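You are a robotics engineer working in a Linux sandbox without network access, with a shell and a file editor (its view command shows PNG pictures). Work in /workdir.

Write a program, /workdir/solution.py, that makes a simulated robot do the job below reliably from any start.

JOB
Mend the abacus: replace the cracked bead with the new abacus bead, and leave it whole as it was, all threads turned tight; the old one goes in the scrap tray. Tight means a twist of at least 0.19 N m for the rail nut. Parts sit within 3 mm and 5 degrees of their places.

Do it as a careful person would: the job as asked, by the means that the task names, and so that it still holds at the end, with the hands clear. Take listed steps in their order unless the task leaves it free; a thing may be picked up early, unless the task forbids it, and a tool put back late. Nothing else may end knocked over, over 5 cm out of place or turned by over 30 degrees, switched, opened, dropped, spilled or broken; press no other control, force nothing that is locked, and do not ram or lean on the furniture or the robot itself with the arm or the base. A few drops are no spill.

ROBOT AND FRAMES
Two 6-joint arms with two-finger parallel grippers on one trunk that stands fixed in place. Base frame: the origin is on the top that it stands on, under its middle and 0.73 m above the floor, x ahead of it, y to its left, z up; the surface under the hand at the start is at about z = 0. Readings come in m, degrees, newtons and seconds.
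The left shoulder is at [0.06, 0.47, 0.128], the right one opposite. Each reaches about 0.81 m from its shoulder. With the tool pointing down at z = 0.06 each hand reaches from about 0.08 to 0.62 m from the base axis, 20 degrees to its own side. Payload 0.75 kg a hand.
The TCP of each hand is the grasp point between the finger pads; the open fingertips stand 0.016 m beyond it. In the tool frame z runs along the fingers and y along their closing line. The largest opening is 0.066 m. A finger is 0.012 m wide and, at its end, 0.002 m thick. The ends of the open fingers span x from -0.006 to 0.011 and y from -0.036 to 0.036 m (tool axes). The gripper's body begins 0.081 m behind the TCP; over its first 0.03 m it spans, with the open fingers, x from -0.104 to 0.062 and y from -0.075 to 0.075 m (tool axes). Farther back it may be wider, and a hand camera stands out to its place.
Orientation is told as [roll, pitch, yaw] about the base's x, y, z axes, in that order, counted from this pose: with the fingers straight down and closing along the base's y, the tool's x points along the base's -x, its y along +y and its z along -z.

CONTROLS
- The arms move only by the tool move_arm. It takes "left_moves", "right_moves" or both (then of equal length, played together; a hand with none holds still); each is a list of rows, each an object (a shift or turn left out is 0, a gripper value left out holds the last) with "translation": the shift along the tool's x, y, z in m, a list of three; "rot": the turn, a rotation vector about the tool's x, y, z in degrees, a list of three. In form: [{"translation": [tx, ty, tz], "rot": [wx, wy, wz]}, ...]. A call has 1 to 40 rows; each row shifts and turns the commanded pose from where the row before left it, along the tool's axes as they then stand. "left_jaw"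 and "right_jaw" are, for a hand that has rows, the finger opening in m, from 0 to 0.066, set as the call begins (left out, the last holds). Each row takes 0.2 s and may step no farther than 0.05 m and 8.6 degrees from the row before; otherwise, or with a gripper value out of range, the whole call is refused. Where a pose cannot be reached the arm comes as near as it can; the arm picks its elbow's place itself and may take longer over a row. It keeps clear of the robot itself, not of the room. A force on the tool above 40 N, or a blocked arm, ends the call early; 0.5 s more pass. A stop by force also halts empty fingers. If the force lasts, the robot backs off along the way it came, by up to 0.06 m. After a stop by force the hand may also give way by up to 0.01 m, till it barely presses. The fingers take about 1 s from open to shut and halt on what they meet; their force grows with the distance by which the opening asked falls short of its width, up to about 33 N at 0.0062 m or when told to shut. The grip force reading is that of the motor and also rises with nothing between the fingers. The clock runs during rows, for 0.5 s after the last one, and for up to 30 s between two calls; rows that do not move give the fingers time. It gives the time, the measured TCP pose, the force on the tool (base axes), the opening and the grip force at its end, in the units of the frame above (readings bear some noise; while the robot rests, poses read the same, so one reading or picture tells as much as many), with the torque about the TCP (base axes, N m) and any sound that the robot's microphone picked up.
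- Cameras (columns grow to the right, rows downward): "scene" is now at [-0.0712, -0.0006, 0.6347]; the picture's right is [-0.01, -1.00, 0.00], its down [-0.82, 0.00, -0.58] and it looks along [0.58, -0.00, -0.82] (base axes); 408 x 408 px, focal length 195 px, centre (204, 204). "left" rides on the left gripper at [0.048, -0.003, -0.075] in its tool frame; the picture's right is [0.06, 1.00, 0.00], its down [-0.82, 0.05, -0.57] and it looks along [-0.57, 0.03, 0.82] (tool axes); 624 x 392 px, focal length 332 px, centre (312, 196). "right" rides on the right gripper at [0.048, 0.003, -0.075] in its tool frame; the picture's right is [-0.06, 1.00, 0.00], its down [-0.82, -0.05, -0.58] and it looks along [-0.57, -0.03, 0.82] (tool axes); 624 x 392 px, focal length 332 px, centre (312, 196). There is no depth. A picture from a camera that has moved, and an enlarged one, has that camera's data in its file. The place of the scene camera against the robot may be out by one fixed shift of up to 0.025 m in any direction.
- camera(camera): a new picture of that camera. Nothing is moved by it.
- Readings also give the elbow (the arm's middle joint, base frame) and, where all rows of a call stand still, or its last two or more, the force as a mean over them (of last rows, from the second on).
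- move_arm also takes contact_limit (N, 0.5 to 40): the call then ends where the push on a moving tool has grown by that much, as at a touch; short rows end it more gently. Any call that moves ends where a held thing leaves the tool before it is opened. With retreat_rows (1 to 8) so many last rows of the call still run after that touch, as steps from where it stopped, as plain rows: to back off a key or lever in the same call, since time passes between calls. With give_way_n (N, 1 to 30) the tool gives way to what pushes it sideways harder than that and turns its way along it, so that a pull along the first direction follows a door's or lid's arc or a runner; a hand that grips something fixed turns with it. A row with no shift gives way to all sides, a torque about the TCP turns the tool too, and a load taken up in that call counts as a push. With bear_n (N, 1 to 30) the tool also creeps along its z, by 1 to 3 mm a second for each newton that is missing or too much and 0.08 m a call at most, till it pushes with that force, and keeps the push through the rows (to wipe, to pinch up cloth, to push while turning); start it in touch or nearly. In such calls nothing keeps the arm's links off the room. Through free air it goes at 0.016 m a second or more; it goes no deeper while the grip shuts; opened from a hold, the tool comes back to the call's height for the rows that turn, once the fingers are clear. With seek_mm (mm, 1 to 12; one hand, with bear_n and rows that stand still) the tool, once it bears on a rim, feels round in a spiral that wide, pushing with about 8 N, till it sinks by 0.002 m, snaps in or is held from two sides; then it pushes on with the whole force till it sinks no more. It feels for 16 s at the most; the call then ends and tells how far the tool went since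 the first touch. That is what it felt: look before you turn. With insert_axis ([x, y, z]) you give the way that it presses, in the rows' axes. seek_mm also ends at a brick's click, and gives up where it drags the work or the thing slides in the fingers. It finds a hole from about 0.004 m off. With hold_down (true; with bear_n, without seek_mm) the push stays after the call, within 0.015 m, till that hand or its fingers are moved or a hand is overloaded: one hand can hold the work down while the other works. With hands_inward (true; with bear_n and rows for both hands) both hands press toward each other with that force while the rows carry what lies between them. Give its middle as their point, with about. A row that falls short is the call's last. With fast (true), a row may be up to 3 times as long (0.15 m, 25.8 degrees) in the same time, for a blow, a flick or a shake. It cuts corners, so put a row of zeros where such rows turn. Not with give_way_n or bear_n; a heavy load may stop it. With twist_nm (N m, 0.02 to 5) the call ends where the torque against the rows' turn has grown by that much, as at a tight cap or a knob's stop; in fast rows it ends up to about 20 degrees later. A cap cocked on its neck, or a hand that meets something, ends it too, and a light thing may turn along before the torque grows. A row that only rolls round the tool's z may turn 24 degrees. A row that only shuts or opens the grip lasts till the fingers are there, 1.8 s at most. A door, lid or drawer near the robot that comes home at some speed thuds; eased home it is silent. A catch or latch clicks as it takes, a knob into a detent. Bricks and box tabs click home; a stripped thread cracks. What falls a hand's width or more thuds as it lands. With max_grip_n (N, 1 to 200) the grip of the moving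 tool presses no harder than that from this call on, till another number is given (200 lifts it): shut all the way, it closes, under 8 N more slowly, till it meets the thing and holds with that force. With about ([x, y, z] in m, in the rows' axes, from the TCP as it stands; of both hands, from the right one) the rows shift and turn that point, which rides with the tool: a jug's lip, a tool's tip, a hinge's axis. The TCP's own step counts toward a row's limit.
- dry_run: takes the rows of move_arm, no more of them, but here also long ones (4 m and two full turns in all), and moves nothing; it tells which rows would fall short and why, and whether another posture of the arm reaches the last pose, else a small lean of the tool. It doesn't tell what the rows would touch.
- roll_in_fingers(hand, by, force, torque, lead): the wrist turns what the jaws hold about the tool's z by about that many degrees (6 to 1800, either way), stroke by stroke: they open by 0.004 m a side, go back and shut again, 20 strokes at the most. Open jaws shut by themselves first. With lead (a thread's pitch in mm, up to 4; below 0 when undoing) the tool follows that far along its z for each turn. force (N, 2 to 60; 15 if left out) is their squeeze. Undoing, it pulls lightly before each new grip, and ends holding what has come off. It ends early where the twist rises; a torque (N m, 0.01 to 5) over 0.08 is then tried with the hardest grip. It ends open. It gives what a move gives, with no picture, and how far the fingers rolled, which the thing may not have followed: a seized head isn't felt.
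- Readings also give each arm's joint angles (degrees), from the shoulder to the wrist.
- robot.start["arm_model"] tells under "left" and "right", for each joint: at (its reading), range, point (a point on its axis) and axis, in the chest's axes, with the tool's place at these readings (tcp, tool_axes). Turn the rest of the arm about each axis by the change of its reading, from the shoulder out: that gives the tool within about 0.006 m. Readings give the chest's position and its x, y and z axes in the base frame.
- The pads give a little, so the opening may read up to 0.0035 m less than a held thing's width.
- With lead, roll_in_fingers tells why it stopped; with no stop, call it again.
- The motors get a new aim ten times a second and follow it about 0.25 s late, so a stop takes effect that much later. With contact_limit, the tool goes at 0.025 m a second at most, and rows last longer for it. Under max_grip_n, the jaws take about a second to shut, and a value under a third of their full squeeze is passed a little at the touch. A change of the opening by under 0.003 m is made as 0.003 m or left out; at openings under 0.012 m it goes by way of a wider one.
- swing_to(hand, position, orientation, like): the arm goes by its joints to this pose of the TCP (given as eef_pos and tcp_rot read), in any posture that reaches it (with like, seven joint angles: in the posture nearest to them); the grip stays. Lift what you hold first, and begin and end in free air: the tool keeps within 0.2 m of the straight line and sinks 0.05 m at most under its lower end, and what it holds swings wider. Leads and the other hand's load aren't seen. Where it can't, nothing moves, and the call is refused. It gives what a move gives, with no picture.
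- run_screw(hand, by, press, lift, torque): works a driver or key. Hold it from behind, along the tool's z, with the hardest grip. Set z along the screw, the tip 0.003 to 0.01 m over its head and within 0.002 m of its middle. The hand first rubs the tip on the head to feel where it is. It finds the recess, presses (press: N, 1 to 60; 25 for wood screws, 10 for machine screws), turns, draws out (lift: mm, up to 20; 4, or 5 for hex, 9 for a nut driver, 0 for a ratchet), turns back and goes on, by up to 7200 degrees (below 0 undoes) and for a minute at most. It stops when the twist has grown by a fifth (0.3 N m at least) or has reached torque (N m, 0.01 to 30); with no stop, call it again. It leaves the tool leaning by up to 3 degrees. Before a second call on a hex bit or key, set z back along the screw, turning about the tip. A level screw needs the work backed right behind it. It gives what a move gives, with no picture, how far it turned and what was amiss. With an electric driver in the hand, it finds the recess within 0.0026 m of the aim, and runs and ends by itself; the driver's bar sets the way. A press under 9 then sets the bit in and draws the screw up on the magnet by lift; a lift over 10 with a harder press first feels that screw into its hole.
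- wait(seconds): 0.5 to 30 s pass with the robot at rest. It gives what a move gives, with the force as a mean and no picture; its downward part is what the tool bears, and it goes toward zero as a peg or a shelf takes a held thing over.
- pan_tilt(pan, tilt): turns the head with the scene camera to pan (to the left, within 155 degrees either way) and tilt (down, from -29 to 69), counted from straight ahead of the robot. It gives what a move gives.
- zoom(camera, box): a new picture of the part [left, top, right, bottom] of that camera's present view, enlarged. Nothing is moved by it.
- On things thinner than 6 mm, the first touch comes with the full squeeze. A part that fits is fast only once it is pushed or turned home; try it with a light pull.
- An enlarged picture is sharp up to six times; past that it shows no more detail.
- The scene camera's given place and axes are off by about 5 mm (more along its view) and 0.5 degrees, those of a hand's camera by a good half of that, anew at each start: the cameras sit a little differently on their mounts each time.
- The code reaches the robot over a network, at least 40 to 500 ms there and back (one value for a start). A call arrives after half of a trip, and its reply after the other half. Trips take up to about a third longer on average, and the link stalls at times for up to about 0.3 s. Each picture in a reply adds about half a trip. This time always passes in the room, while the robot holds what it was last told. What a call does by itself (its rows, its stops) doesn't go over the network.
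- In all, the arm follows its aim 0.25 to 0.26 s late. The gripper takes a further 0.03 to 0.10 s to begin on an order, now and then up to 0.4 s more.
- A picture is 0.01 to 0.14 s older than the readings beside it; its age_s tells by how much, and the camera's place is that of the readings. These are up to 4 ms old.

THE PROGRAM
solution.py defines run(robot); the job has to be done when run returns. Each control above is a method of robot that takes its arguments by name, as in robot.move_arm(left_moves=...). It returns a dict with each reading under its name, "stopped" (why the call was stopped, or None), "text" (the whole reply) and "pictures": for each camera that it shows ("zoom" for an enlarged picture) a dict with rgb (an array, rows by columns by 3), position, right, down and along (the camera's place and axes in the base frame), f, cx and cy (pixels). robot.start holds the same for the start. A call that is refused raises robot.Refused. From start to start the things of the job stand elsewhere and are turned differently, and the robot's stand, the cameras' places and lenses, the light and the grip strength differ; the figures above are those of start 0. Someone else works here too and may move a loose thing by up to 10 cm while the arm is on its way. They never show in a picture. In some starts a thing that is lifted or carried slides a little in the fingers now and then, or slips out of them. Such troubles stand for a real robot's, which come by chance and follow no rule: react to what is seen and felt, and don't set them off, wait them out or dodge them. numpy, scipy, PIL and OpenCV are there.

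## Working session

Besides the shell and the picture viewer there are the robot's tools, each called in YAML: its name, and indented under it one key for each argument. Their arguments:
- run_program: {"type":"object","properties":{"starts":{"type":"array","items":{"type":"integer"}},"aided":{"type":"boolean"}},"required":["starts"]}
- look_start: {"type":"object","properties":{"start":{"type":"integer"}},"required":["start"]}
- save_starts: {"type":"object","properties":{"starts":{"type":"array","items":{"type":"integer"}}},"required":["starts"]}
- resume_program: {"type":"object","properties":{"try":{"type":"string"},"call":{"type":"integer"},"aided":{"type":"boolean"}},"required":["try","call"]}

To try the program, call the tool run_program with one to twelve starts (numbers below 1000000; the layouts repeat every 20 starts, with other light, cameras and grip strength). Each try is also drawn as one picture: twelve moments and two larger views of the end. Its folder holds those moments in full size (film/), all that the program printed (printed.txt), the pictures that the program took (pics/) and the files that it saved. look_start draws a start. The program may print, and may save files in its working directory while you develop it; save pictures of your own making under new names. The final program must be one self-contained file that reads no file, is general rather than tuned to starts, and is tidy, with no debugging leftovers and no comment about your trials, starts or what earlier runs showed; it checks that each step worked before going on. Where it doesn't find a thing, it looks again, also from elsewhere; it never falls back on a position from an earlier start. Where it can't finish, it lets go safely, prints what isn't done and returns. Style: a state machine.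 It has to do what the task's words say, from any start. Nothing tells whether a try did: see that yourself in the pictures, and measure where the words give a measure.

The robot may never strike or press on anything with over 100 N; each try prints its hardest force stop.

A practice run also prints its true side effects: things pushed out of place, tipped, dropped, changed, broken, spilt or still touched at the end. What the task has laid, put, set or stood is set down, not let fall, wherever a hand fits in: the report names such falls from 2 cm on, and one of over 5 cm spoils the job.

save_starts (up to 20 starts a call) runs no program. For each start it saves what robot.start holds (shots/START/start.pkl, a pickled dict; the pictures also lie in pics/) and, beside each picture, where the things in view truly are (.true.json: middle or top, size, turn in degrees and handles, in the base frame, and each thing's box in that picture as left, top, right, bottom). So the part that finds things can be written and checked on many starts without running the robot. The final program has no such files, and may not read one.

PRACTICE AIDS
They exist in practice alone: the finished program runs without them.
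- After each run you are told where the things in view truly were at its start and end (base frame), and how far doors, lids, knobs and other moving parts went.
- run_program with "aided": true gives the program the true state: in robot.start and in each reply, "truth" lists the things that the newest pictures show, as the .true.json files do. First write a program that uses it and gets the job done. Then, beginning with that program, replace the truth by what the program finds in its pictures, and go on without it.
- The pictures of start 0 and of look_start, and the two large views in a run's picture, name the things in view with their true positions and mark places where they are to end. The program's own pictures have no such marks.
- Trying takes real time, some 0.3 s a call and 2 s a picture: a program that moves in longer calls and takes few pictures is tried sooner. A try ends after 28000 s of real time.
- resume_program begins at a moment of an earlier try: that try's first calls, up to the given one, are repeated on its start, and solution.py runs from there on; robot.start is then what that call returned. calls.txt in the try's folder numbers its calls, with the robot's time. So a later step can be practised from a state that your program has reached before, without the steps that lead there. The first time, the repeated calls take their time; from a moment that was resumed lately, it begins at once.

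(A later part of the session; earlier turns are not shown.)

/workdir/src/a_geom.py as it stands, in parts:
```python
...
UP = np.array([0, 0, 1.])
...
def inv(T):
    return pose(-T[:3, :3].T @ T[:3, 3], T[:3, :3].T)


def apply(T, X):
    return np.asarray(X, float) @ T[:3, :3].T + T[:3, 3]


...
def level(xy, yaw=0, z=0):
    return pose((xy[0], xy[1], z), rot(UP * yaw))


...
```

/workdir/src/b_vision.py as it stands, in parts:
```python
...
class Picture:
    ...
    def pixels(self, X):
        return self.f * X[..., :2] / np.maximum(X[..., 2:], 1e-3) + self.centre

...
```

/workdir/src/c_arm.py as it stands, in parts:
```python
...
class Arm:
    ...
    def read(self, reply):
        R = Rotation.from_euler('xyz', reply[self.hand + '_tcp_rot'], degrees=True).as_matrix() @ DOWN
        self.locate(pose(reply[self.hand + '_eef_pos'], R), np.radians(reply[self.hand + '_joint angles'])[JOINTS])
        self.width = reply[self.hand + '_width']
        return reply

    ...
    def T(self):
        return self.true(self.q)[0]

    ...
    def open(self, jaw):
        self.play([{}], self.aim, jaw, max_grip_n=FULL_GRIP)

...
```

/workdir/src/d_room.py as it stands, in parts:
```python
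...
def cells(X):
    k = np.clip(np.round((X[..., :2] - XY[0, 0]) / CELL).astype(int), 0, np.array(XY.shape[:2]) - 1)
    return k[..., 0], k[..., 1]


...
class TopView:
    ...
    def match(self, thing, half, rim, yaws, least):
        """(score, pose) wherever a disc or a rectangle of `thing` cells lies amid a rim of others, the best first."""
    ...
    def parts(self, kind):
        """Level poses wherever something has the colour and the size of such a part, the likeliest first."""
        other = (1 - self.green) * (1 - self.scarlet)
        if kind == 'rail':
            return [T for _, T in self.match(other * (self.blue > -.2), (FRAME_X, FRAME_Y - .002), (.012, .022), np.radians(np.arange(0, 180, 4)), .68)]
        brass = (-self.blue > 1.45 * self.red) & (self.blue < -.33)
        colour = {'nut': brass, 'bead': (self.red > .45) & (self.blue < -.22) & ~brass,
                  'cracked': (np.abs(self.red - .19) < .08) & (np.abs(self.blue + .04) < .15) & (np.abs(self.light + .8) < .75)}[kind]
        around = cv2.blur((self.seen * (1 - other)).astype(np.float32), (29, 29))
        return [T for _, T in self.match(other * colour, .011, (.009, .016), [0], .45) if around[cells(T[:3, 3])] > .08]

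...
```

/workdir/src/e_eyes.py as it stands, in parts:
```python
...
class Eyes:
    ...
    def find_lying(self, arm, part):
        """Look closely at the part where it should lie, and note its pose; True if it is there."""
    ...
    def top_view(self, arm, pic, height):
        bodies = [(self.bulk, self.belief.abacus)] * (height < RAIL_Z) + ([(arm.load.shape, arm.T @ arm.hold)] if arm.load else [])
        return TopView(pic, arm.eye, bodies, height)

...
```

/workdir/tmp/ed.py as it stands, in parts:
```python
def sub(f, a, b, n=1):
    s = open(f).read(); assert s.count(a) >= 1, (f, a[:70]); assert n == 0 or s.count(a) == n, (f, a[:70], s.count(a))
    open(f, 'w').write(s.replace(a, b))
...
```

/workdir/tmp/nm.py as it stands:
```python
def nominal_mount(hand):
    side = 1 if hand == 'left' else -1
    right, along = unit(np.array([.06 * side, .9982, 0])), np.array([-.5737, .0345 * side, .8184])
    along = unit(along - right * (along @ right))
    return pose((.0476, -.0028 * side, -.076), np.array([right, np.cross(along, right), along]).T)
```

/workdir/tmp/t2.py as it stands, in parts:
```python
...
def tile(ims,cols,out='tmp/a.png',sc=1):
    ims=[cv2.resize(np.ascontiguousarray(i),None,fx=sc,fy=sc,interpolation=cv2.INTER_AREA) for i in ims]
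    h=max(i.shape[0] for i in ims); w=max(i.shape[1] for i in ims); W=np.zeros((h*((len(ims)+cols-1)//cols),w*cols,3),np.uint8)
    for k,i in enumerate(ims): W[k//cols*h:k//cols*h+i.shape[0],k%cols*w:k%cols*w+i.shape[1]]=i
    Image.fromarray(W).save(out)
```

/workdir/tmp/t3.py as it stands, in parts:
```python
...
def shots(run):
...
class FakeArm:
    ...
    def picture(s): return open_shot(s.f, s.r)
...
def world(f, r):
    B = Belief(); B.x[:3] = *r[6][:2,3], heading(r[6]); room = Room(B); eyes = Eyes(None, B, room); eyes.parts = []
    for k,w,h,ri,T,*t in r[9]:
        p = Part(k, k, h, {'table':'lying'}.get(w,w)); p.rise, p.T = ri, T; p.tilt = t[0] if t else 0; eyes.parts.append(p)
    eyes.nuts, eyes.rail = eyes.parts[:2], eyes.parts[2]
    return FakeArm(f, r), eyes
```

```bash
cd /workdir && cat src/g_*.py
```

```text
# ---------------------------------------------------------------- the job
TIGHT = .35         # N m; the job asks for 0.19 at least
LIGHT_GRIP = 9      # N; fingers that press no harder slip on a nut that has come home
NUT_JAW = .037
LEAD = .001 / (2 * np.pi)
FREE = .0053        # the rise at which a nut comes off its thread
MOST_TRIES = 30


class Job:
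    """A state machine. Each state is a method that returns the next one; `choose` picks the next step from where the parts are."""

    def __init__(self, robot):
        self.robot, self.belief = robot, Belief()
        self.room = Room(self.belief)
        self.eyes = Eyes(robot, self.belief, self.room)
        self.arms = [Arm(robot, hand, self.belief) for hand in HANDS]
        self.plan = Planner(self.arms, self.eyes, self.room)
        self.arm = self.worker = self.part = self.cracked = self.trouble = None
        self.calibrated, self.removal, self.assembly, self.stops = [], [], [], 0

    def run(self):
        state = self.survey
        while state:
            try:
                state = state()
            except (Stopped, self.robot.Refused) as stop:
                self.stops += 1
                if self.stops < 30:
                    state = self.recover
                else:
                    state = self.fail(f'the arms keep stopping ({stop})') if self.stops < 33 else self.report

    def fail(self, trouble):
        self.trouble = self.trouble or trouble
        return self.finish

    # ------------------------------------------------------------ moves and looks that several states share
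    def travel(self, T, jaw=None):
        arm = self.arm
        arm.follow(self.plan.route(arm, T), jaw)
        if np.linalg.norm(arm.miss(arm.within_reach(T))[0][:3]) > .012:
            arm.set_aim()
            arm.line(T)

    @staticmethod
    def rest_pose(arm):
        return grasp_pose((.25, .42 * arm.side, .32), -.3 * arm.side)

    def use(self, arm):
        """Put this arm to work and the other out of its way."""
        if arm is not self.arm:
            if self.arm:
                self.travel(self.rest_pose(self.arm), WIDE)
            self.arm = arm
        if arm not in self.calibrated:
            self.calibrate()
        return arm

    def abacus_views(self, distance, pitches):
        return self.plan.viewpoints(self.arm, apply(self.belief.abacus, UP * .09), distance, pitches)

    def broadside_views(self):
        """Poses that show the beads from the side: the squarest from either side, then others."""
        views = self.abacus_views(.26, (.35, .15)) or self.abacus_views(.34, (.35, .15, .6))
        skew = lambda T: heading(T) - heading(self.belief.abacus)
        return sorted(views, key=lambda T: round(abs(np.cos(skew(T))) / .45))[::2]

    def calibrate(self):
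        """Learn how the hand truly lies, from two unlike views of the abacus."""
        arm, used = self.arm, []
        for distance in (.34, .27, .27, .4, .34):
            views = [T for T in self.abacus_views(distance, (-.1, .15, .4)) if all(np.cos(heading(T) - yaw) < .8 for yaw, _ in used)]
            if views and sum(seen for _, seen in used) < 2:
                self.travel(views[0], WIDE)
                used.append((heading(views[0]), self.eyes.sight(arm, arm.picture())))
        if not any(seen for _, seen in used):
            raise Stopped(f'the {arm.hand} camera does not show the abacus')
        self.calibrated.append(arm)

    def sight(self, without=None):
        return self.eyes.sight(self.arm, self.arm.picture(), without)

    def resight(self):
        """Step back for a clear view of the frame, when a close one has failed."""
        self.belief.jolt()
        for T in self.broadside_views()[:3]:
            self.travel(T)
            if self.sight():
                break
        return self.choose

    def close_on(self, part, hold):
        """Shut the fingers; True if they hold the part."""
        arm = self.arm
        arm.shut()
        if not arm.grips(part):
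            arm.open(part.width + .014)
            return False
        arm.load, arm.hold, part.where = part, hold, 'hand'
        return True

    def let_go(self, where):
        arm, part = self.arm, self.arm.load
        part.note(arm.T @ arm.hold)
        arm.load, part.where, part.sure = None, where, where == 'lying' and abs(part.tilt) < .3
        if where == 'lying':
            part.T[2, 3], part.tilt = 0, part.tilt * (not part.sure)
        arm.open(part.width + .014)

    def squarely_held(self):
        hold, wanted = self.arm.hold, self.arm.load.hold()
        along = .02 if self.arm.load.kind == 'rail' else .005
        return angle_between(hold, wanted) < .09 and (np.abs(hold - wanted)[:3, 3] < (along, .003, .005)).all()

    def nut_tool(self, yaw):
        """The tool pose that has the nut on the wrist's axis, and the fingertips well over the rail."""
        nut = self.part
        return level(nut.T[:2, 3], yaw, nut.home[2] + max(nut.rise, .004)) @ inv(nut.hold()) @ pose((PAD_X, 0, 0))

    def sees_nut(self):
        """Measure where the nut stands on its stud; if it is not there, it counts as lost."""
        arm, nut = self.arm, self.part
        self.belief.jolt()
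        pic = arm.picture()
        self.eyes.sight(arm, pic, nut)
        nut.where = 'stud' if self.eyes.find_on_stud(arm, pic, nut) else 'lost'
        return nut.where == 'stud'

    def reach_nut(self, yaw):
        """Bring the open fingers down round the nut; False if it is not on its stud."""
        arm, nut = self.use(self.part.arm), self.part
        nut.note(self.eyes.home(nut))
        if np.linalg.norm(arm.miss(self.nut_tool(yaw))[0] * (1, 1, 1, .03, .03, .03)) > .012:
            self.travel(raised(self.nut_tool(yaw), .022), NUT_JAW)
            if not self.sees_nut():
                return False
            arm.settle(raised(self.nut_tool(yaw), .022), .002, .006, tries=3)
            arm.line(self.nut_tool(yaw), .008)
        return self.sees_nut()

    def swing_open(self, yaw):
        """Swing the open fingers round the nut to this heading, with their tips kept over the rail."""
        arm = self.arm
        if arm.width < NUT_JAW - .003:
            arm.open(NUT_JAW)
        if abs(wrap(yaw - heading(arm.T))) > .2:
            for _ in range(3):
                if arm.miss(self.nut_tool(yaw))[0][2] > max(self.part.rise, .004) - .002:
                    arm.line(raised(arm.T, .005), free=False)
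            arm.roll_to(yaw)

    def turn_nut(self, start, end, force=FULL_GRIP, push=0):
        """One stroke of the wrist, from one heading to another; the fingers stay shut."""
        arm = self.arm
        self.swing_open(start)
        arm.settle(self.nut_tool(start), .001, .0015, .03, .2, tries=4)
        arm.shut(force)
        if push:
            arm.line(raised(arm.T, -push), free=False)
        arm.roll_to(end)

    # ------------------------------------------------------------ states: getting to know the scene
    def survey(self):
        for arm in self.arms:
            arm.set_aim()
            arm.follow(arm.route(self.rest_pose(arm), .32), WIDE)
            replies = self.robot.start, self.robot.camera(camera=arm.hand)
            arm.mount = fit_mount(arm.told_mount, [Picture(reply['pictures'][arm.hand]) for reply in replies], WIDE)
        for pan, tilt in ((0, 62), (25, 55), (-25, 55), (0, 45)):
            self.robot.pan_tilt(pan=pan, tilt=tilt)
            T = self.eyes.find_abacus()
            if T is not None:
                self.worker = min(self.arms, key=lambda arm: np.linalg.norm(T[:3, 3] - arm.chain.shoulder))
                facing = np.cos(heading(T) - self.worker.chain.azimuth(T[:3, 3])) < 0
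                self.belief.x[:3] = *T[:2, 3], heading(T) + np.pi * facing
                self.eyes.scan_scene()
                return self.inspect
        return self.fail('the abacus was not found')

    def inspect(self):
        """Find the cracked bead, which has lost its lacquer, and list what has to come off to reach it."""
        arm, eyes, redness = self.use(self.worker), self.eyes, {}
        for T in self.broadside_views()[:4]:
            self.travel(T, WIDE)
            pic = arm.picture()
            if eyes.sight(arm, pic):
                redness.update(eyes.redness(arm, pic))
            order = sorted(redness, key=redness.get)
            if len(order) > 10 and redness[order[1]] - redness[order[0]] > .15:
                break
        else:
            return self.fail('no cracked bead was found')
        rod, tier = order[0]
        old, above = eyes.beads[rod, tier], [eyes.beads[rod, k] for k in TIERS if k > tier]
        self.cracked, new = Part('cracked', 'cracked bead', old.home), Part('bead', 'new bead', old.home, 'lost')
        eyes.parts = [part for part in eyes.parts if part is not old] + [self.cracked, new]
        self.removal = [*eyes.nuts, eyes.rail, *above[::-1], self.cracked]
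        self.assembly = [new, *above, eyes.rail, *eyes.nuts]
        for part in eyes.parts:
            part.arm = self.worker
        for nut in eyes.nuts:
            T = eyes.home(nut, STUD_TOP) @ inv(nut.hold())
            nut.arm = min(self.arms, key=lambda arm: np.linalg.norm(arm.overreach(T)) + .008 * (arm is not self.worker))
        return self.choose

    def due(self):
        """The part that the job goes on with, or None when all is in place."""
        if self.cracked.where == 'abacus':
            return next(part for part in self.removal if part.where in ('abacus', 'stud'))
        if self.cracked.where != 'tray':
            return self.cracked
        return next((part for part in self.assembly if part.where != 'abacus'), None)

    def choose(self):
        if not self.cracked:
            return self.inspect if self.worker else self.survey
        self.part = part = self.arm.load or next(iter(self.eyes.those('lost') + self.perched()), None) or self.due()
        if not part:
            return self.check
        part.tries += 1
        if part.tries > MOST_TRIES:
            return self.fail(f'there were too many attempts with the {part.name}')
        if part.where == 'hand':
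            if part is self.cracked:
                return self.scrap
            return self.put_on if part is self.due() and self.arm is part.arm and self.squarely_held() else self.set_down
        if part.where in ('lost', 'lying'):
            return self.search if part.where == 'lost' else self.pick_up
        if part.kind == 'nut':
            return self.unscrew if self.cracked.where == 'abacus' else self.screw_on
        return self.take_off

    def perched(self):
        """The parts that lie on top of the frame, in the way of the work."""
        return [part for part in self.eyes.those('lying') if part.T[2, 3] > .1]

    def seek(self, spots, found):
        """Look at some spots of the table, then over all of it, then into the corners left unseen, until `found` holds."""
        eyes, seen = self.eyes, np.zeros(XY.shape[:2], bool)
        wanted = np.min([np.linalg.norm(XY - arm.chain.shoulder[:2], axis=2) for arm in self.arms], 0) < .62
        wanted &= ~patch(self.belief.abacus, BOARD - .02)
        for k in range(20):
            if k == len(spots):
                self.travel(self.rest_pose(self.arm))
                seen |= ndimage.binary_erosion(eyes.scan_scene(), iterations=12)
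            else:
                unseen = ndimage.gaussian_filter(1. * (wanted & ~seen & (self.room.bare | ~self.room.taken)), 12)
                if unseen.max() < .06:
                    break
                xy = spots[k] if k < len(spots) else XY[np.unravel_index(unseen.argmax(), unseen.shape)]
                seen |= np.linalg.norm(XY - xy, axis=2) < .03
                view = self.plan.table_view(xy, [self.arm] + [arm for arm in self.arms if arm is not self.arm and not self.arm.load])
                if view:
                    self.use(view[0])
                    self.travel(view[1], None if self.arm.load else WIDE)
                    seen |= ndimage.binary_erosion(eyes.scan_hand(self.arm, self.arm.picture()), iterations=7)
            if found():
                return True
        return False

    def search(self):
        """Look for a lost part: on the abacus if it was last there, then round where it was last known, then anywhere."""
        part, eyes = self.part, self.eyes
        spots, home = [] if part.T is None else [part.T[:2, 3]], eyes.home(part)[:3, 3]
        if spots and np.linalg.norm(spots[0] - home[:2]) < .06:
            arm = self.use(part.arm)
            self.belief.jolt()
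            views = self.plan.viewpoints(arm, home, .19, (.3, .1))
            for T in sorted(views, key=lambda T: round(abs(np.cos(heading(T) - heading(self.belief.abacus))) / .45))[:4:2]:
                self.travel(T, WIDE)
                pic = arm.picture()
                if eyes.sight(arm, pic):
                    eyes.find_on_abacus(arm, pic, part)
                eyes.scan_hand(arm, pic)
                if part.where != 'lost':
                    return self.choose
            spots = [apply(eyes.home(part), (0, side * .055, 0))[:2] for side in (-1, 1)]
        return self.choose if self.seek(spots, lambda: part.where != 'lost') else self.fail(f'the {part.name} was not found')

    # ------------------------------------------------------------ states: taking apart
    def unscrew(self):
        nut, (look, low, high) = self.part, self.plan.stroke(self.part)
        last = high if look > low else look + np.pi      # the last stroke ends with the camera broadside
        if not self.reach_nut(look):
            return self.choose
        rise = nut.rise
        for _ in range(12):
            if rise + (last - low) * LEAD > FREE + .0005:
                break
            self.turn_nut(low, high)
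            self.swing_open(look)
            if not self.sees_nut():
                return self.choose
            rise = (rise + (high - low) * LEAD + nut.rise) / 2
        self.turn_nut(low, last - 1)
        return self.lift_nut

    def lift_nut(self):
        """Lift the nut while turning on; if the frame comes along, put it back and let go."""
        arm, nut = self.arm, self.part
        if not arm.grips(nut):
            return self.recover
        start = arm.T @ pose(R=rot(-UP))
        arm.load, arm.hold, nut.where = nut, inv(arm.T) @ level(nut.T[:2, 3], heading(arm.T), nut.home[2] + FREE), 'hand'
        arm.line(raised(start, .011), free=False)
        seen = self.eyes.load_on_frame(arm)
        if seen is None or seen[2, 3] < nut.home[2] + FREE + .0025:
            arm.line(start, .004, free=False)
            if arm.slide_in(self.eyes.home(nut, nut.entry, heading(arm.T)) @ inv(arm.hold)):
                self.let_go('stud')
        arm.line(raised(start, .025), free=False)
        self.belief.jolt()
        return self.choose

    def take_off(self):
        part = self.part
        arm, hold = self.use(part.arm), part.hold()
        tool = lambda height=None: self.eyes.home(part, height) @ inv(hold)
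        self.travel(tool(part.entry + .012), part.width + .014)
        if not self.sight():
            return self.resight
        arm.settle(tool(part.entry + .012), .0015, .004)
        arm.line(tool())
        self.sight()
        arm.settle(tool(), .0008, .001, .012, .012)
        if self.close_on(part, hold):
            arm.line(tool(part.entry + .012), .006, free=False)
            self.eyes.gauge(arm, arm.picture())
        else:
            arm.line(tool(part.entry + .012))
            part.where, part.T = 'lost', self.eyes.home(part)
        self.belief.jolt()
        return self.choose

    # ------------------------------------------------------------ states: the table and the tray
    def set_down(self):
        arm, part, eyes = self.arm, self.part, self.eyes
        spot = self.plan.spot(arm, eyes.tray[:2, 3] if part is self.cracked and eyes.tray is not None else eyes.home(part)[:2, 3])
        if spot is None:
            return self.fail(f'there is no free spot for the {part.name}')
        self.travel(raised(spot @ inv(arm.hold), HOVER))
        pic, planned = arm.picture(), arm.hold
        eyes.gauge(arm, pic)
        view = eyes.top_view(arm, pic, 0)
        around = view.seen & patch(level(spot[:2, 3], heading(spot)), part.spine[-1, :2] + .035)
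        if (view.green[around] < .5).sum() > max(.15 * around.sum(), 25):
            self.room.bare &= ~(around & (view.green < .5))
            return self.choose
        if angle_between(planned, arm.hold) > .15:
            return self.choose
        arm.line(raised(spot @ inv(arm.hold), -.002), .007, free=False)
        for _ in range(3):
            if arm.miss(spot @ inv(arm.hold))[0][2] < -.002:
                arm.line(raised(arm.T, -.004), free=False)
        self.let_go('lying')
        arm.line(raised(arm.T, HOVER))
        if not eyes.find_lying(arm, part):
            part.where = 'lost'
        return self.choose

    def pick_up(self):
        part, eyes = self.part, self.eyes
        grasp = self.plan.grasp(part)
        if grasp is None:
            return self.look_closer
        (arm, grip, hold), planned = grasp, (part.T, part.tilt)
        self.use(arm)
        self.travel(raised(part.T @ grip, HOVER), part.width + .014)
        for height in (.014, 0):
            if not self.finds_lying():
                return self.choose
            moved = gap(part.T, planned[0])
            if np.linalg.norm(moved[:3]) > .02 or abs(moved[5]) > .3 or abs(wrap(part.tilt - planned[1])) > .3:
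                return self.choose
            tool = raised(part.T @ grip, height)
            arm.line(tool, .007)
            arm.settle(tool, .0012 + height / 10, .0012 + height / 5, tries=4)
        held = self.close_on(part, hold)
        arm.line(raised(tool, HOVER), .008, free=False)
        if held:
            eyes.gauge(arm, arm.picture())
        else:
            part.sure = False
        return self.choose

    def finds_lying(self):
        if self.eyes.find_lying(self.arm, self.part):
            return True
        self.eyes.mistakes.append(self.part.T[:2, 3])
        self.part.where = 'lost'
        return False

    def look_closer(self):
        """A part seems to lie where it cannot be taken; see whether that is so."""
        part = self.part
        view = None if part.sure else self.plan.table_view(part.T[:2, 3], self.arms)
        if not view:
            return self.fail(f'the {part.name} lies out of reach')
        self.use(view[0])
        self.travel(view[1], WIDE)
        self.finds_lying()
        return self.choose

    def scrap(self):
        arm, part, eyes = self.arm, self.part, self.eyes
        if eyes.tray is None and not self.seek([], lambda: eyes.tray is not None):
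            return self.fail('the scrap tray was not found')
        tool = self.plan.over_tray(arm, arm.hold)
        if tool is None:
            able = [other for other in self.arms if self.plan.over_tray(other, part.hold()) is not None]
            if not able:
                return self.fail('the scrap tray is out of reach')
            part.arm = able[0]
            return self.set_down
        ahead = rot(UP * heading(tool))[:, 0]
        self.travel(pose(.025 * ahead + .08 * UP) @ tool)
        view = eyes.top_view(arm, arm.picture(), TRAY_H * .7)
        expected, red = patch(eyes.tray, TRAY) & view.seen, (view.scarlet > .5) & view.seen
        if (expected ^ red).sum() > .35 * expected.sum():
            last, eyes.tray = eyes.tray[:2, 3], None
            return self.choose if self.seek([last], lambda: eyes.tray is not None) else self.fail('the scrap tray was not found')
        arm.line(raised(tool, .035))
        arm.settle(raised(tool, .035), .003, .003, tries=2)
        arm.line(tool, .007, free=False)
        self.let_go('tray')
        arm.line(raised(tool, .06), jaw=.04)
        arm.open(WIDE)
        if not eyes.in_tray(eyes.top_view(arm, arm.picture(), .012)):
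            part.where = 'lost'
        return self.choose

    # ------------------------------------------------------------ states: putting together
    def put_on(self):
        arm, part, eyes = self.arm, self.part, self.eyes
        yaw = self.plan.stroke(part)[0] if part.kind == 'nut' else None
        tool = lambda height, shift=(0, 0, 0): eyes.home(part, height, yaw) @ pose(shift) @ inv(arm.hold)
        toward_arm = np.sign(apply(inv(self.belief.abacus), arm.chain.shoulder)[1])
        aside = (0, .032 * toward_arm, 0) if part.kind == 'rail' else (.015, 0, 0)
        if np.linalg.norm(arm.miss(tool(part.entry))[0][:2]) > .01:
            self.travel(tool(part.entry + .016, aside))
        else:
            arm.line(tool(part.entry + .016, aside))
        pic = arm.picture()
        if not eyes.gauge(arm, pic) or not self.squarely_held():
            return self.set_down
        if not eyes.sight(arm, pic):
            return self.resight
        arm.line(tool(part.entry + .009))
        if not eyes.gauge(arm, arm.picture()) or not self.squarely_held():
            return self.set_down
        if part.kind == 'rail':
            arm.settle(tool(part.entry + .004), .0006, .0015, .012, .003, tries=8)
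        else:
            arm.settle(tool(part.entry + .004), .001, .0015, .02, .1, tries=3)
        arm.line(tool(part.entry - .004), .003, free=False)
        self.belief.jolt()
        seat = part.home[2] + {'nut': FREE, 'rail': 0}.get(part.kind, .004)
        if arm.slide_in(tool(part.entry)) and self.has_sunk(part.entry - .002):
            arm.line(tool(seat - .002), .005, free=False)
            if self.has_sunk(seat + (.002 if part.kind == 'rail' else .004)):
                part.rise = FREE * (part.kind == 'nut')
                self.let_go('stud' if part.kind == 'nut' else 'abacus')
                if part.kind != 'nut':
                    arm.line(raised(arm.T, part.entry + .012 - part.home[2]))
                return self.choose
        arm.line(tool(part.entry + .012), .005, free=False)
        part.misses += 1
        return self.choose if part.misses % 3 else self.set_down

    def has_sunk(self, height):
        """Whether the load is round its rod or studs, and all of it lower than this."""
        part = self.part
        seen = self.eyes.load_on_frame(self.arm)
        if seen is None:
            seen = inv(self.belief.abacus) @ self.arm.T @ self.arm.hold
        return apply(seen, part.spine)[:, 2].max() < height and np.linalg.norm((seen[:3, 3] - part.home)[:2]) < .004

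    def screw_on(self):
        """Run the nut down with a light grip, and on for two strokes from where it looks nearly seated."""
        nut, (look, low, high), seated = self.part, self.plan.stroke(self.part), 0
        if not self.reach_nut(look):
            return self.choose
        for _ in range(14):
            seated += nut.rise < .0012
            if seated == 3:
                break
            self.turn_nut(high, low, LIGHT_GRIP, push=.002 * (nut.rise > FREE - .0008))
            self.swing_open(look)
            if not self.sees_nut():
                return self.choose
        return self.tighten if nut.rise < .003 else self.choose

    def tighten(self):
        arm, nut, (look, low, high) = self.arm, self.part, self.plan.stroke(self.part)
        self.swing_open((low + high) / 2)
        arm.settle(self.nut_tool((low + high) / 2), .0008, .0012, .03, .3)
        held = arm.wring(TIGHT)
        arm.line(raised(arm.T, .022), jaw=NUT_JAW, free=False)
        arm.set_aim()
        self.travel(raised(self.nut_tool(look), .022))
        if self.sees_nut() and held and nut.rise < .002:
            nut.where, nut.rise = 'abacus', 0
        return self.choose

    # ------------------------------------------------------------ states: trouble and the end
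    def recover(self):
        """After a stop: see whether the load is still there, and back off upward."""
        for arm in self.arms:
            arm.read(self.robot.wait(seconds=.5))
        arm = self.arm
        if arm:
            if arm.load and not arm.grips(arm.load):
                self.let_go('lost')
            elif not arm.load and self.part:
                arm.open(max(arm.width, self.part.width + .014))
            on_frame = np.abs(apply(inv(self.belief.abacus), arm.T[:3, 3])[1]) < .02
            if arm.load and arm.load.kind == 'nut' and on_frame and self.cracked.where == 'abacus' and arm.T[2, 3] < STUD_TOP + .019:
                self.let_go('stud')
            arm.line(raised(arm.T, max(.03, on_frame * (.21 - arm.T[2, 3]))), free=False)
            arm.set_aim()
        self.belief.jolt()
        return self.finish if self.trouble else self.choose

    def check(self):
        """Look the abacus over: no bead may be pale or missing."""
        arm, eyes = self.use(self.worker), self.eyes
        for T in self.broadside_views()[:4]:
            self.travel(T, WIDE)
            pic = arm.picture()
            redness = eyes.redness(arm, pic) if eyes.sight(arm, pic) else {}
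            if len(redness) > 15 and min(redness.values()) > .7 * np.median(list(redness.values())):
                return self.finish
        return self.fail('the beads do not all show at their places')

    def finish(self):
        """Put down anything still held, and take the hand out of the way."""
        arm = self.arm
        if arm and arm.load:
            spot = self.plan.spot(arm, arm.T[:2, 3])
            if spot is not None:
                self.travel(raised(spot @ inv(arm.hold), HOVER))
                arm.line(raised(spot @ inv(arm.hold), -.002), .007, free=False)
                self.let_go('lying')
        if arm:
            self.travel(self.rest_pose(arm))
        return self.report

    def report(self):
        if self.trouble:
            undone = [f'the {part.name} is not in its place' for part in self.assembly if part.where != 'abacus']
            undone += ['the cracked bead is not in the scrap tray'] * (not self.cracked or self.cracked.where != 'tray')
            print('; '.join([f'Not done: {self.trouble}'] + undone) + '.')
        else:
            print('The abacus is mended, its nuts are tight, and the cracked bead is in the scrap tray.')


def run(robot):
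    Job(robot).run()
```

```bash
cd /workdir && cat src/z_debug.py tmp/t3.py tmp/det.py tmp/t2.py; ls runs | tr '\n' ' '
```

```text
# ================= development only: logging layer
import pickle, traceback, time as _time
np.set_printoptions(precision=2, suppress=True, linewidth=220)
_D = dict(t=0, n=0, log=None, pics=[], job=None, calls=0, recs=[])
def LOG(*a):
    if _D['log']: _D['log'].write('%6.1f ' % _D['t'] + ' '.join(str(x) for x in a) + '\n'); _D['log'].flush()
def _wrap(cls, name, after=None, before=None):
    f = getattr(cls, name)
    def g(self, *a, **k):
        if before: before(self, *a, **k)
        r = f(self, *a, **k)
        if after: after(self, r, *a, **k)
        return r
    g.__name__ = name; setattr(cls, name, g)
def _mm(v): return np.asarray(v) * 1000
def _g(d): return '%s %s' % (_mm(d[:3]), np.degrees(d[3:]))
def _flush():
    for pic in _D['pics']:
        im = np.where(pic.blind[..., None], pic.rgb * .7 + [0, 0, 50], pic.rgb).astype(np.uint8)
        for u, good in pic.marks.values():
            for a, ok in zip(u.round().astype(int), good):
                if 0 <= a[0] < im.shape[1] and 0 <= a[1] < im.shape[0]: cv2.circle(im, tuple(a.tolist()), 1, (0, 255, 255) if ok else (255, 0, 255), -1)
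        cv2.imwrite('v%03d.jpg' % pic.n, im[..., ::-1], [cv2.IMWRITE_JPEG_QUALITY, 88])
    _D['pics'] = []
def _pic(self, r, *a, **k):
    if len(_D['pics']) > 3: _flush()
    _D['n'] += 1; self.n = _D['n']; self.marks = {}; _D['pics'].append(self)
_wrap(Picture, '__init__', _pic)
def _refined(self, r, *a, **k):
    P, N, C = self.visible_edges(4)
    if len(P) >= 12:
        u = self.pic.pixels(apply(self.T, P)); o, s = self.pic.edges(u, N, C, 2)
        self.pic.marks[len(self.shape.bands) > 20] = (u, (np.abs(o) < 1.2) & (s > 3))
    LOG('      fit v%03d n%d %.2f %d' % (self.pic.n, len(self.shape.bands), self.share, self.count), _g(self.offset))
_wrap(Fit, 'refine', _refined)
_wrap(Fit, 'likeness', lambda s, r: LOG('      like %.2f' % r))
def _shot(s, r): _D['recs'].append((r.n, s.hand, r.told, s.mount, s.width, s.T, s.belief.abacus, s.hold, s.load and s.load.kind, [(p.kind, p.where, p.home, p.rise, p.T, p.tilt) for p in _D['job'].eyes.parts]))
_wrap(Arm, 'picture', _shot)
def _read(s, r, reply):
    _D['t'] = reply.get('time_s', 0); _D['last'] = reply
    if reply.get('stopped'): LOG('   STOP', reply['stopped'], 'w', s.width)
    for l in reply.get('text', '').split('\n'):
        if 'sound' in l or 'short' in l: LOG('   TEXT', l[:200])
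_wrap(Arm, 'read', _read)
def _settle0(s, T, *a, **k): s._m = s.miss(s.within_reach(T))[0]; s._t = _D['t']
_wrap(Arm, 'settle', lambda s, r, T, *a, **k: LOG('    settle', r, '%.1fs' % (_D['t'] - s._t), _mm(s._m[:3]), '->', _g(s.miss(s.within_reach(T))[0])), _settle0)
_wrap(Arm, 'line', lambda s, r, T, *a, **k: LOG('    line', _mm(T[:3, 3]).round(), 'miss', _g(s.miss(s.within_reach(T))[0])))
_wrap(Arm, 'shut', lambda s, r, *a: LOG('    shut', a, 'w', s.width, 'z %.1f' % (1000 * s.T[2, 3])))
_wrap(Arm, 'roll_to', lambda s, r, *a: LOG('    roll z %.1f J6 %.0f' % (1000 * s.T[2, 3], np.degrees(s.q[5]))))
_wrap(Arm, 'wring', lambda s, r, *a: LOG('    wring', r, _D['last'].get('fingers rolled'), _D['last'].get('strokes'), 'z %.1f' % (1000 * s.T[2, 3])))
_wrap(Arm, 'slide_in', lambda s, r, T: LOG('    slide', r, '%.1fs' % (_D['t'] - s._t), _mm(s._m[:3]), '->', _g(s.miss(s.within_reach(T))[0])), _settle0)
_wrap(Arm, 'set_aim', lambda s, r: LOG('    set_aim', np.degrees(s.bias)))
_wrap(Job, 'travel', lambda s, r, T, *a: LOG('   travel', s.arm.hand, _mm(T[:3, 3]).round(), 'yaw %.0f lean %.0f' % (np.degrees(heading(T)), np.degrees(np.arccos(min(1, -s.arm.T[2, 2])))), 'top %.0f' % (1000 * s._top), 'miss', _mm(s.arm.miss(s.arm.within_reach(T))[0][:3])))
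_wrap(Planner, 'route', lambda s, r, *a: setattr(_D['job'], '_top', max(W[2, 3] for W in r)))
_wrap(Eyes, 'gauge', lambda s, r, arm, pic: LOG('    gauge', r, _g(gap(arm.hold, arm.load.hold()))))
_wrap(Eyes, 'sight', lambda s, r, *a: LOG('    sight', r, _mm(s.belief.x[:2]), '%.2f' % np.degrees(s.belief.x[2])))
_wrap(Eyes, 'find_on_stud', lambda s, r, arm, pic, nut: LOG('    stud', r, _mm((inv(s.belief.abacus) @ nut.T)[:3, 3] - nut.home)))
_wrap(Eyes, 'find_on_abacus', lambda s, r, arm, pic, part: LOG('    on_abacus', part.where, _mm(part.T[:3, 3])))
_wrap(Eyes, 'load_on_frame', lambda s, r, arm: LOG('    on_frame', None if r is None else (_mm(r[:3, 3]), _mm(apply(r, arm.load.spine[[0, -1]])[:, 2])), 'belief', _mm((inv(s.belief.abacus) @ arm.T @ arm.hold)[:3, 3])))
_wrap(Eyes, 'find_lying', lambda s, r, arm, part: LOG('    lying', r, _mm(part.T[:3, 3]), 'yaw %.1f tilt %.0f' % (np.degrees(heading(part.T)), np.degrees(part.tilt))))
_wrap(Eyes, 'redness', lambda s, r, *a: LOG('    redness', len(r), sorted((round(float(v), 2), k) for k, v in r.items())[:3]))
_wrap(Eyes, 'scan', lambda s, r, *a: LOG('    scan v%03d tray' % _D['n'], None if s.tray is None else _mm(s.tray[:2, 3]), [(p.name, _mm(p.T[:2, 3])) for p in s.those('lying')]))
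_wrap(Eyes, 'in_tray', lambda s, r, *a: LOG('    in_tray', r))
def _state(name):
    def before(s):
        if name != 'choose': LOG(name.upper(), s.part.name if s.part else '', s.arm.hand if s.arm else '')
    _wrap(Job, name, None, before)
for _n in 'survey inspect resight search unscrew lift_nut look_closer take_off set_down pick_up scrap put_on screw_on tighten recover check finish report'.split(): _state(_n)
def _save():
    job = _D['job']; _flush()
    cv2.imwrite('room.png', np.dstack([job.room.bare * 255, job.room.taken * 255, patch(job.belief.abacus, BOARD) * 255]).astype(np.uint8)[::-1, ::-1])
    pickle.dump((_D['recs'], job.belief.x), open('log.pkl', 'wb'))
def run(robot):
    _D['log'] = open('log.txt', 'w'); _D['job'] = job = Job(robot)
    try: job.run()
    except Exception: LOG(traceback.format_exc()); print(traceback.format_exc()[-700:])
    finally: _save()
    print('t %.0f stops %d' % (_D['t'], job.stops))
exec(open('tmp/t2.py').read())
def shots(run):
    recs, x = pickle.load(open(f'runs/{run}/log.pkl','rb'))
    files = sorted(f for f in glob.glob(f'runs/{run}/pics/*.png') if 'left' in f or 'right' in f)
    pos = np.array([json.load(open(f[:-4]+'.json'))['position'] for f in files]); k = 0; out = []
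    for r in recs:
        while k < len(files) and (np.linalg.norm(pos[k]-r[2][:3,3]) > 1e-6 or r[1] not in files[k]): k += 1
        if k >= len(files): break
        out.append((files[k], r)); k += 1
    return out
def open_shot(f, r):
    pic = Picture(load(f)); pic.hide_fingers(r[3], r[4]); return pic
class FakeArm:
    hand = 'left'; q = None
    def __init__(s, f, r):
        s.f, s.r = f, r; s.T, s.mount, s.width, s.hold = r[5], r[3], r[4], r[7]; s.eye = s.T @ s.mount
        s.load = Part(r[8], 'load', (0,0,0), 'hand') if r[8] else None
    def picture(s): return open_shot(s.f, s.r)
    def true(s, q): return s.T, None, np.zeros((6, 31))
def world(f, r):
    B = Belief(); B.x[:3] = *r[6][:2,3], heading(r[6]); room = Room(B); eyes = Eyes(None, B, room); eyes.parts = []
    for k,w,h,ri,T,*t in r[9]:
        p = Part(k, k, h, {'table':'lying'}.get(w,w)); p.rise, p.T = ri, T; p.tilt = t[0] if t else 0; eyes.parts.append(p)
    eyes.nuts, eyes.rail = eyes.parts[:2], eyes.parts[2]
    return FakeArm(f, r), eyes
exec(open('tmp/t3.py').read())
import collections
m0 = TopView.match
def m1(s, *a):
    r = m0(s, *a[:-1], .3); s.sc = r; return [x for x in r if x[0] > a[-1]]
TopView.match = m1
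st = collections.defaultdict(list); fp = collections.Counter()
for run in ['011_start0','011_start4','011_start6','011_start14']:
    for f, r in shots(run)[3::5]:
        arm, eyes = world(f, r); pic = arm.picture(); view = eyes.top_view(arm, pic, .009)
        for kind in ('nut','bead','cracked'):
            got = view.parts(kind); truth = [p.T[:2,3] for p in eyes.parts if p.kind == kind and p.where == 'lying']
            for xy in truth:
                vis = view.seen[np.linalg.norm(XY - xy, axis=2) < .012].mean()
                if vis > .8:
                    c = [(s, np.linalg.norm(T[:2,3]-xy)) for s, T in view.sc if np.linalg.norm(T[:2,3]-xy) < .02]
                    st[kind].append((c[0] if c else (0, 0)) + (any(np.linalg.norm(T[:2,3]-xy) < .02 for T in got),))
            for T in got:
                if all(np.linalg.norm(T[:2,3]-xy) > .025 for xy in truth): fp[kind] += 1; print('FP', run, r[0], kind, T[:2,3], [round(float(s),2) for s, W in view.sc if W is T])
for k, v in st.items():
    v = np.array(v, float); print(k, len(v), 'score', np.percentile(v[:,0],[0,10,50]), 'err', np.percentile(v[:,1],[50,90,100])*1000, 'found', v[:,2].mean())
import pickle,glob,json,time,sys
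exec(''.join(open(f).read() for f in sorted(glob.glob('src/[a-g]_*.py')))+open('tmp/nm.py').read())
from PIL import Image
np.set_printoptions(precision=3,suppress=True,linewidth=200)
def load(f):
    c=json.load(open(f[:-4]+'.json')); c['rgb']=np.array(Image.open(f).convert('RGB')); return c
def tile(ims,cols,out='tmp/a.png',sc=1):
    ims=[cv2.resize(np.ascontiguousarray(i),None,fx=sc,fy=sc,interpolation=cv2.INTER_AREA) for i in ims]
    h=max(i.shape[0] for i in ims); w=max(i.shape[1] for i in ims); W=np.zeros((h*((len(ims)+cols-1)//cols),w*cols,3),np.uint8)
    for k,i in enumerate(ims): W[k//cols*h:k//cols*h+i.shape[0],k%cols*w:k%cols*w+i.shape[1]]=i
    Image.fromarray(W).save(out)
002_start0 003_start0 004_start0 004_start3 004_start4 005_start0 005_start12 005_start3 005_start4 005_start6 005_start9 006_start0 006_start13 006_start3 007_start0 008_start0 008_start14 008_start4 009_start10 009_start12 009_start13 009_start14 009_start18 009_start3 009_start4 009_start5 009_start6 009_start7 009_start8 009_start9 010_start3 011_start0 011_start14 011_start4 011_start6 012_start0 012_start12 012_start14 012_start3 012_start4 012_start5 013_start0 014_start0 015_start0 
```

```bash
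cd /workdir && cat tmp/ed.py && python3 - <<'E'
exec(open('tmp/ed.py').read())
sub('src/d_room.py', "        return [T for _, T in self.match(other * colour, .011, (.009, .016), [0], .45) if around[cells(T[:3, 3])] > .08]",
 "        found = [T for _, T in self.match(other * colour, .011, (.009, .016), [0], .45)]\n        return [T for T in found if around[cells(T[:3, 3])] > .08 and np.hypot(*T[:2, 3]) > .1]")
E
time python3 tmp/det.py 2>&1 | tail -40
```

```text
def sub(f, a, b, n=1):
    s = open(f).read(); assert s.count(a) >= 1, (f, a[:70]); assert n == 0 or s.count(a) == n, (f, a[:70], s.count(a))
    open(f, 'w').write(s.replace(a, b))
def between(f, a, b, new):
    """replace from the start of a up to the start of b"""
    s = open(f).read(); assert s.count(a) == 1, (f, a, s.count(a)); i = s.index(a); j = len(s) if b is None else s.index(b, i + 1)
    open(f, 'w').write(s[:i] + new + s[j:])
FP 011_start0 43 cracked [ 0.32  -0.161] [0.46]
FP 011_start0 63 cracked [0.158 0.14 ] [0.53]
FP 011_start0 73 cracked [ 0.252 -0.08 ] [0.85]
FP 011_start0 73 cracked [0.071 0.1  ] [0.75]
FP 011_start0 73 cracked [0.211 0.184] [0.6]
FP 011_start0 73 cracked [0.145 0.142] [0.59]
FP 011_start0 73 cracked [0.102 0.123] [0.58]
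FP 011_start0 73 cracked [0.195 0.171] [0.54]
FP 011_start0 73 cracked [0.168 0.156] [0.53]
FP 011_start0 73 cracked [0.089 0.109] [0.53]
FP 011_start4 103 cracked [ 0.097 -0.141] [0.7]
FP 011_start4 103 cracked [ 0.176 -0.191] [0.67]
FP 011_start4 103 cracked [ 0.157 -0.178] [0.57]
FP 011_start4 103 cracked [ 0.131 -0.161] [0.56]
FP 011_start4 103 cracked [ 0.115 -0.152] [0.49]
FP 011_start6 18 bead [0.33  0.255] [1.0]
FP 011_start6 18 cracked [ 0.271 -0.1  ] [0.62]
FP 011_start6 53 cracked [0.08  0.154] [0.71]
FP 011_start6 53 cracked [0.12  0.232] [0.59]
FP 011_start6 53 cracked [0.088 0.177] [0.48]
FP 011_start6 68 bead [ 0.497 -0.555] [0.59]
FP 011_start6 68 bead [ 0.284 -0.555] [0.49]
FP 011_start6 68 bead [ 0.344 -0.554] [0.48]
FP 011_start6 68 bead [ 0.437 -0.554] [0.47]
FP 011_start6 68 bead [ 0.305 -0.554] [0.47]
FP 011_start6 68 bead [ 0.389 -0.554] [0.47]
FP 011_start6 68 bead [ 0.364 -0.554] [0.46]
FP 011_start6 68 cracked [ 0.287 -0.151] [0.84]
FP 011_start6 68 cracked [ 0.532 -0.546] [0.65]
FP 011_start6 68 cracked [ 0.554 -0.55 ] [0.59]
FP 011_start6 68 cracked [ 0.684 -0.53 ] [0.58]
FP 011_start6 68 cracked [ 0.685 -0.471] [0.53]
FP 011_start6 138 cracked [ 0.281 -0.151] [0.49]
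FP 011_start14 78 bead [ 0.049 -0.137] [0.92]
FP 011_start14 93 cracked [ 0.34  -0.097] [0.58]
FP 011_start14 118 nut [0.279 0.351] [0.99]
FP 011_start14 118 cracked [0.408 0.388] [0.52]
bead 20 score [0.    0.703 0.906] err [2.04  4.511 5.327] found 0.95
nut 22 score [0.696 0.781 0.959] err [1.802 4.932 6.18 ] found 1.0
cracked 1 score [0.673 0.673 0.673] err [3.058 3.058 3.058] found 1.0
real	0m16.289s
user	0m16.339s
sys	0m0.438s
```

```bash
cd /workdir && cat > tmp/fp.py <<'E'
exec(open('tmp/t3.py').read())
ims=[]
for run, ns in [('011_start0',[73,63]),('011_start4',[103]),('011_start6',[53,68]),('011_start14',[118])]:
    for f, r in shots(run):
        if r[0] in ns:
            arm, eyes = world(f, r); pic = arm.picture(); view = eyes.top_view(arm, pic, .009)
            im = pic.rgb.astype(np.uint8).copy()
            for kind,c in (('nut',(255,255,0)),('bead',(255,0,0)),('cracked',(0,0,255))):
                for T in view.parts(kind):
                    u = pic.pixels(apply(inv(arm.eye), T[:3,3]+UP*.009)); cv2.circle(im, tuple(u.astype(int).tolist()), 12, c, 1)
            ims.append(im)
tile(ims,2,sc=.9)
E
python3 tmp/fp.py
```

```text
(no output)
```

View /workdir/tmp/a.png

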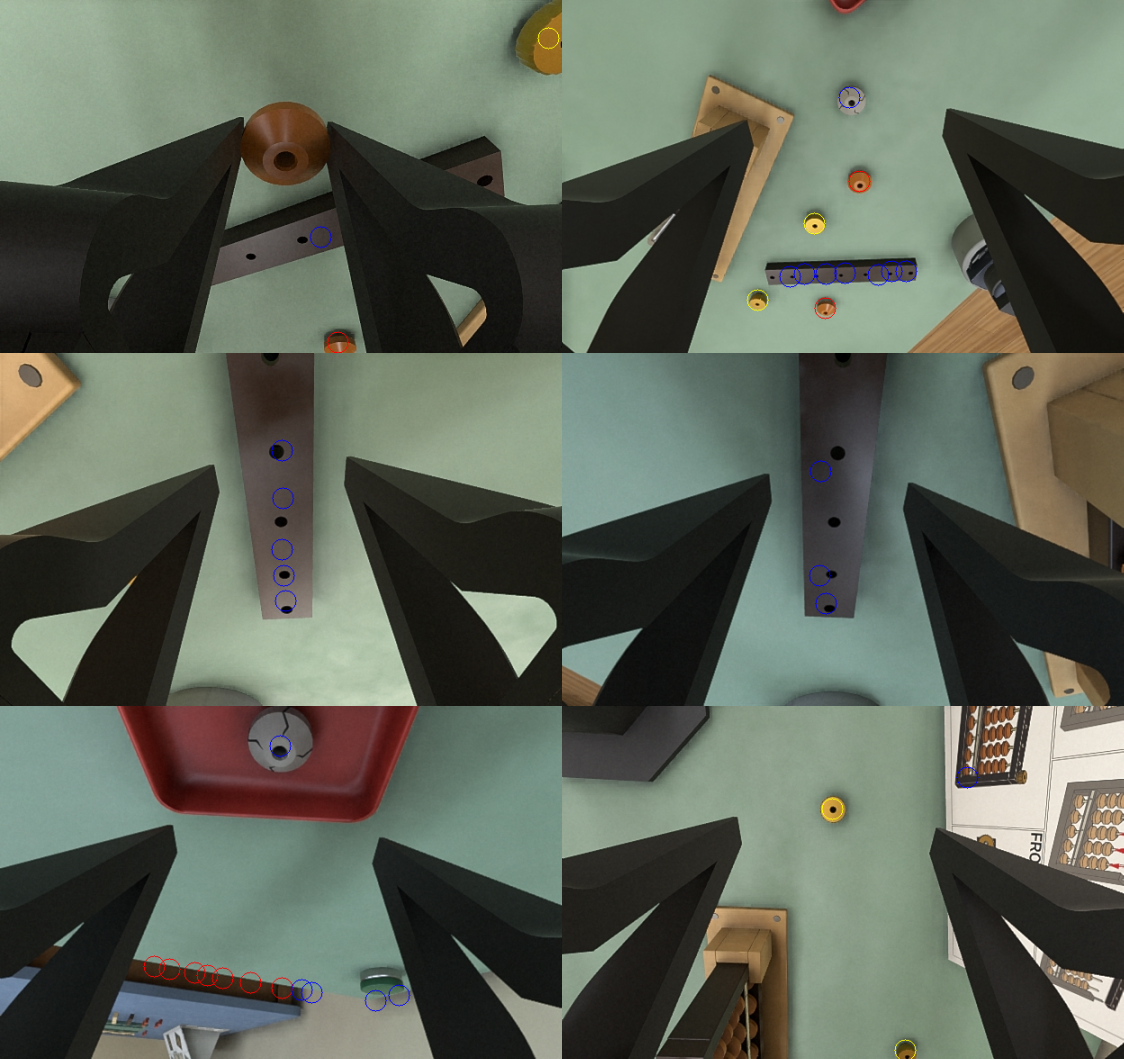

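```bash
cd /workdir && python3 - <<'E'
exec(open('tmp/ed.py').read())
sub('src/d_room.py', "np.hypot(*T[:2, 3]) > .1]", ".1 < np.hypot(*T[:2, 3]) < .6]")
E
cat > tmp/lie.py <<'E'
exec(open('tmp/t3.py').read())
import copy
for run in ['011_start0','011_start4','011_start6','011_start14']:
    n = 0
    for f, r in shots(run):
        arm, eyes = world(f, r)
        if arm.load or arm.T[2,3] > .07: continue
        ps = [p for p in eyes.parts if p.where == 'lying' and np.linalg.norm(p.T[:2,3]-arm.T[:2,3]) < .015]
        if not ps: continue
        n += 1
        if n % 2: continue
        p = ps[0]; T0 = p.T.copy(); p.sure = False
        p.T = p.T @ level((.003,-.002))
        t = time.time(); ok = eyes.find_lying(arm, p)
        print(run, r[0], p.kind, 'z %.0f' % (arm.T[2,3]*1000), ok, (p.T-T0)[:3,3]*1000, 'tilt %.0f' % np.degrees(p.tilt), '%.1fs' % (time.time()-t))
E
python3 tmp/lie.py 2>&1 | tail -50
```

```text
011_start0 49 nut z 56 True [-0.239 -0.229  0.   ] tilt 180 2.7s
011_start0 59 bead z 56 True [1.246 0.149 0.   ] tilt -0 3.1s
011_start0 69 cracked z 49 True [ 0.035 -0.824  0.   ] tilt -0 3.3s
011_start0 74 cracked z 55 True [-0.481  0.864  0.   ] tilt -0 3.6s
011_start0 81 cracked z 56 False [-3.598  0.232  0.   ] tilt 0 3.2s
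011_start4 45 nut z 57 True [ 0.192 -0.477  0.   ] tilt 0 2.5s
011_start4 55 bead z 54 True [1.129 1.618 0.   ] tilt -0 3.3s
011_start4 66 bead z 59 True [-1.603 -0.855  0.   ] tilt -0 3.0s
011_start4 70 bead z 59 True [0.033 1.01  0.   ] tilt -0 3.1s
011_start4 72 bead z 31 True [-0.201 -0.138  0.   ] tilt 0 3.3s
011_start4 82 bead z 30 True [-0.318 -0.028  0.   ] tilt 0 3.3s
011_start4 86 bead z 55 True [ 0.301 -2.595  0.   ] tilt 0 3.2s
011_start4 96 bead z 60 True [-0.167 -0.407  0.   ] tilt -0 3.2s
011_start4 103 rail z 55 True [-0.605  0.312  0.   ] tilt 0 0.3s
011_start4 110 nut z 55 True [-1.147  2.488  0.   ] tilt 180 2.5s
011_start4 123 nut z 55 True [-0.76  -1.908  0.   ] tilt 180 2.5s
011_start6 48 nut z 54 True [-0.391 -1.722  0.   ] tilt 180 2.7s
011_start6 58 bead z 59 True [-0.107 -1.179  0.   ] tilt 0 3.1s
011_start6 69 bead z 56 True [-1.722  3.618  0.   ] tilt 0 3.2s
011_start6 71 bead z 53 True [ 0.261 -0.27   0.   ] tilt 0 3.3s
011_start6 73 bead z 53 True [-1.321 -0.476  0.   ] tilt 0 3.3s
011_start6 77 bead z 57 True [-0.368 -1.044  0.   ] tilt 0 3.2s
011_start6 79 bead z 31 True [0.49  0.084 0.   ] tilt 0 3.7s
011_start6 86 bead z 33 True [ 0.271 -0.044  0.   ] tilt 0 3.4s
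011_start6 93 bead z 33 True [0.09  0.135 0.   ] tilt 0 3.4s
011_start6 98 bead z 55 True [0.241 0.041 0.   ] tilt 0 3.0s
011_start6 105 rail z 58 True [ 0.418 -0.427  0.   ] tilt 0 0.3s
011_start6 112 nut z 55 True [2.04  1.662 0.   ] tilt -180 2.5s
011_start6 128 nut z 62 True [ 2.367 -0.755  0.   ] tilt -180 2.6s
011_start14 55 nut z 51 True [ 1.379 -0.236  0.   ] tilt 180 2.6s
011_start14 65 bead z 56 True [ 0.684 -1.276  0.   ] tilt 0 3.3s
011_start14 78 bead z 55 True [-52.402 -37.427   0.   ] tilt 0 3.2s
011_start14 80 bead z 30 True [ 0.389 -0.085  0.   ] tilt 0 3.1s
011_start14 84 bead z 60 True [-0.54  2.25  0.  ] tilt 0 3.1s
011_start14 91 bead z 64 True [ 1.069 -0.181  0.   ] tilt 0 3.2s
011_start14 98 bead z 58 True [1.465 0.345 0.   ] tilt -0 3.1s
011_start14 105 rail z 59 True [1.402 0.653 0.   ] tilt 0 0.3s
011_start14 112 nut z 55 True [ 0.222 -0.79   0.   ] tilt -180 2.6s
011_start14 116 nut z 58 True [ 0.822 -0.714  0.   ] tilt 180 2.7s
011_start14 119 nut z 55 True [1.268 0.101 0.   ] tilt 180 2.7s
011_start14 123 nut z 68 True [ 0.406 -0.627  0.   ] tilt 180 2.5s
011_start14 125 nut z 31 True [ 0.774 -1.098  0.   ] tilt -180 2.6s
011_start14 136 nut z 54 True [-0.434 -0.399  0.   ] tilt 180 2.2s
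011_start14 154 nut z 58 True [ 1.681 -0.925  0.   ] tilt 180 2.2s
```

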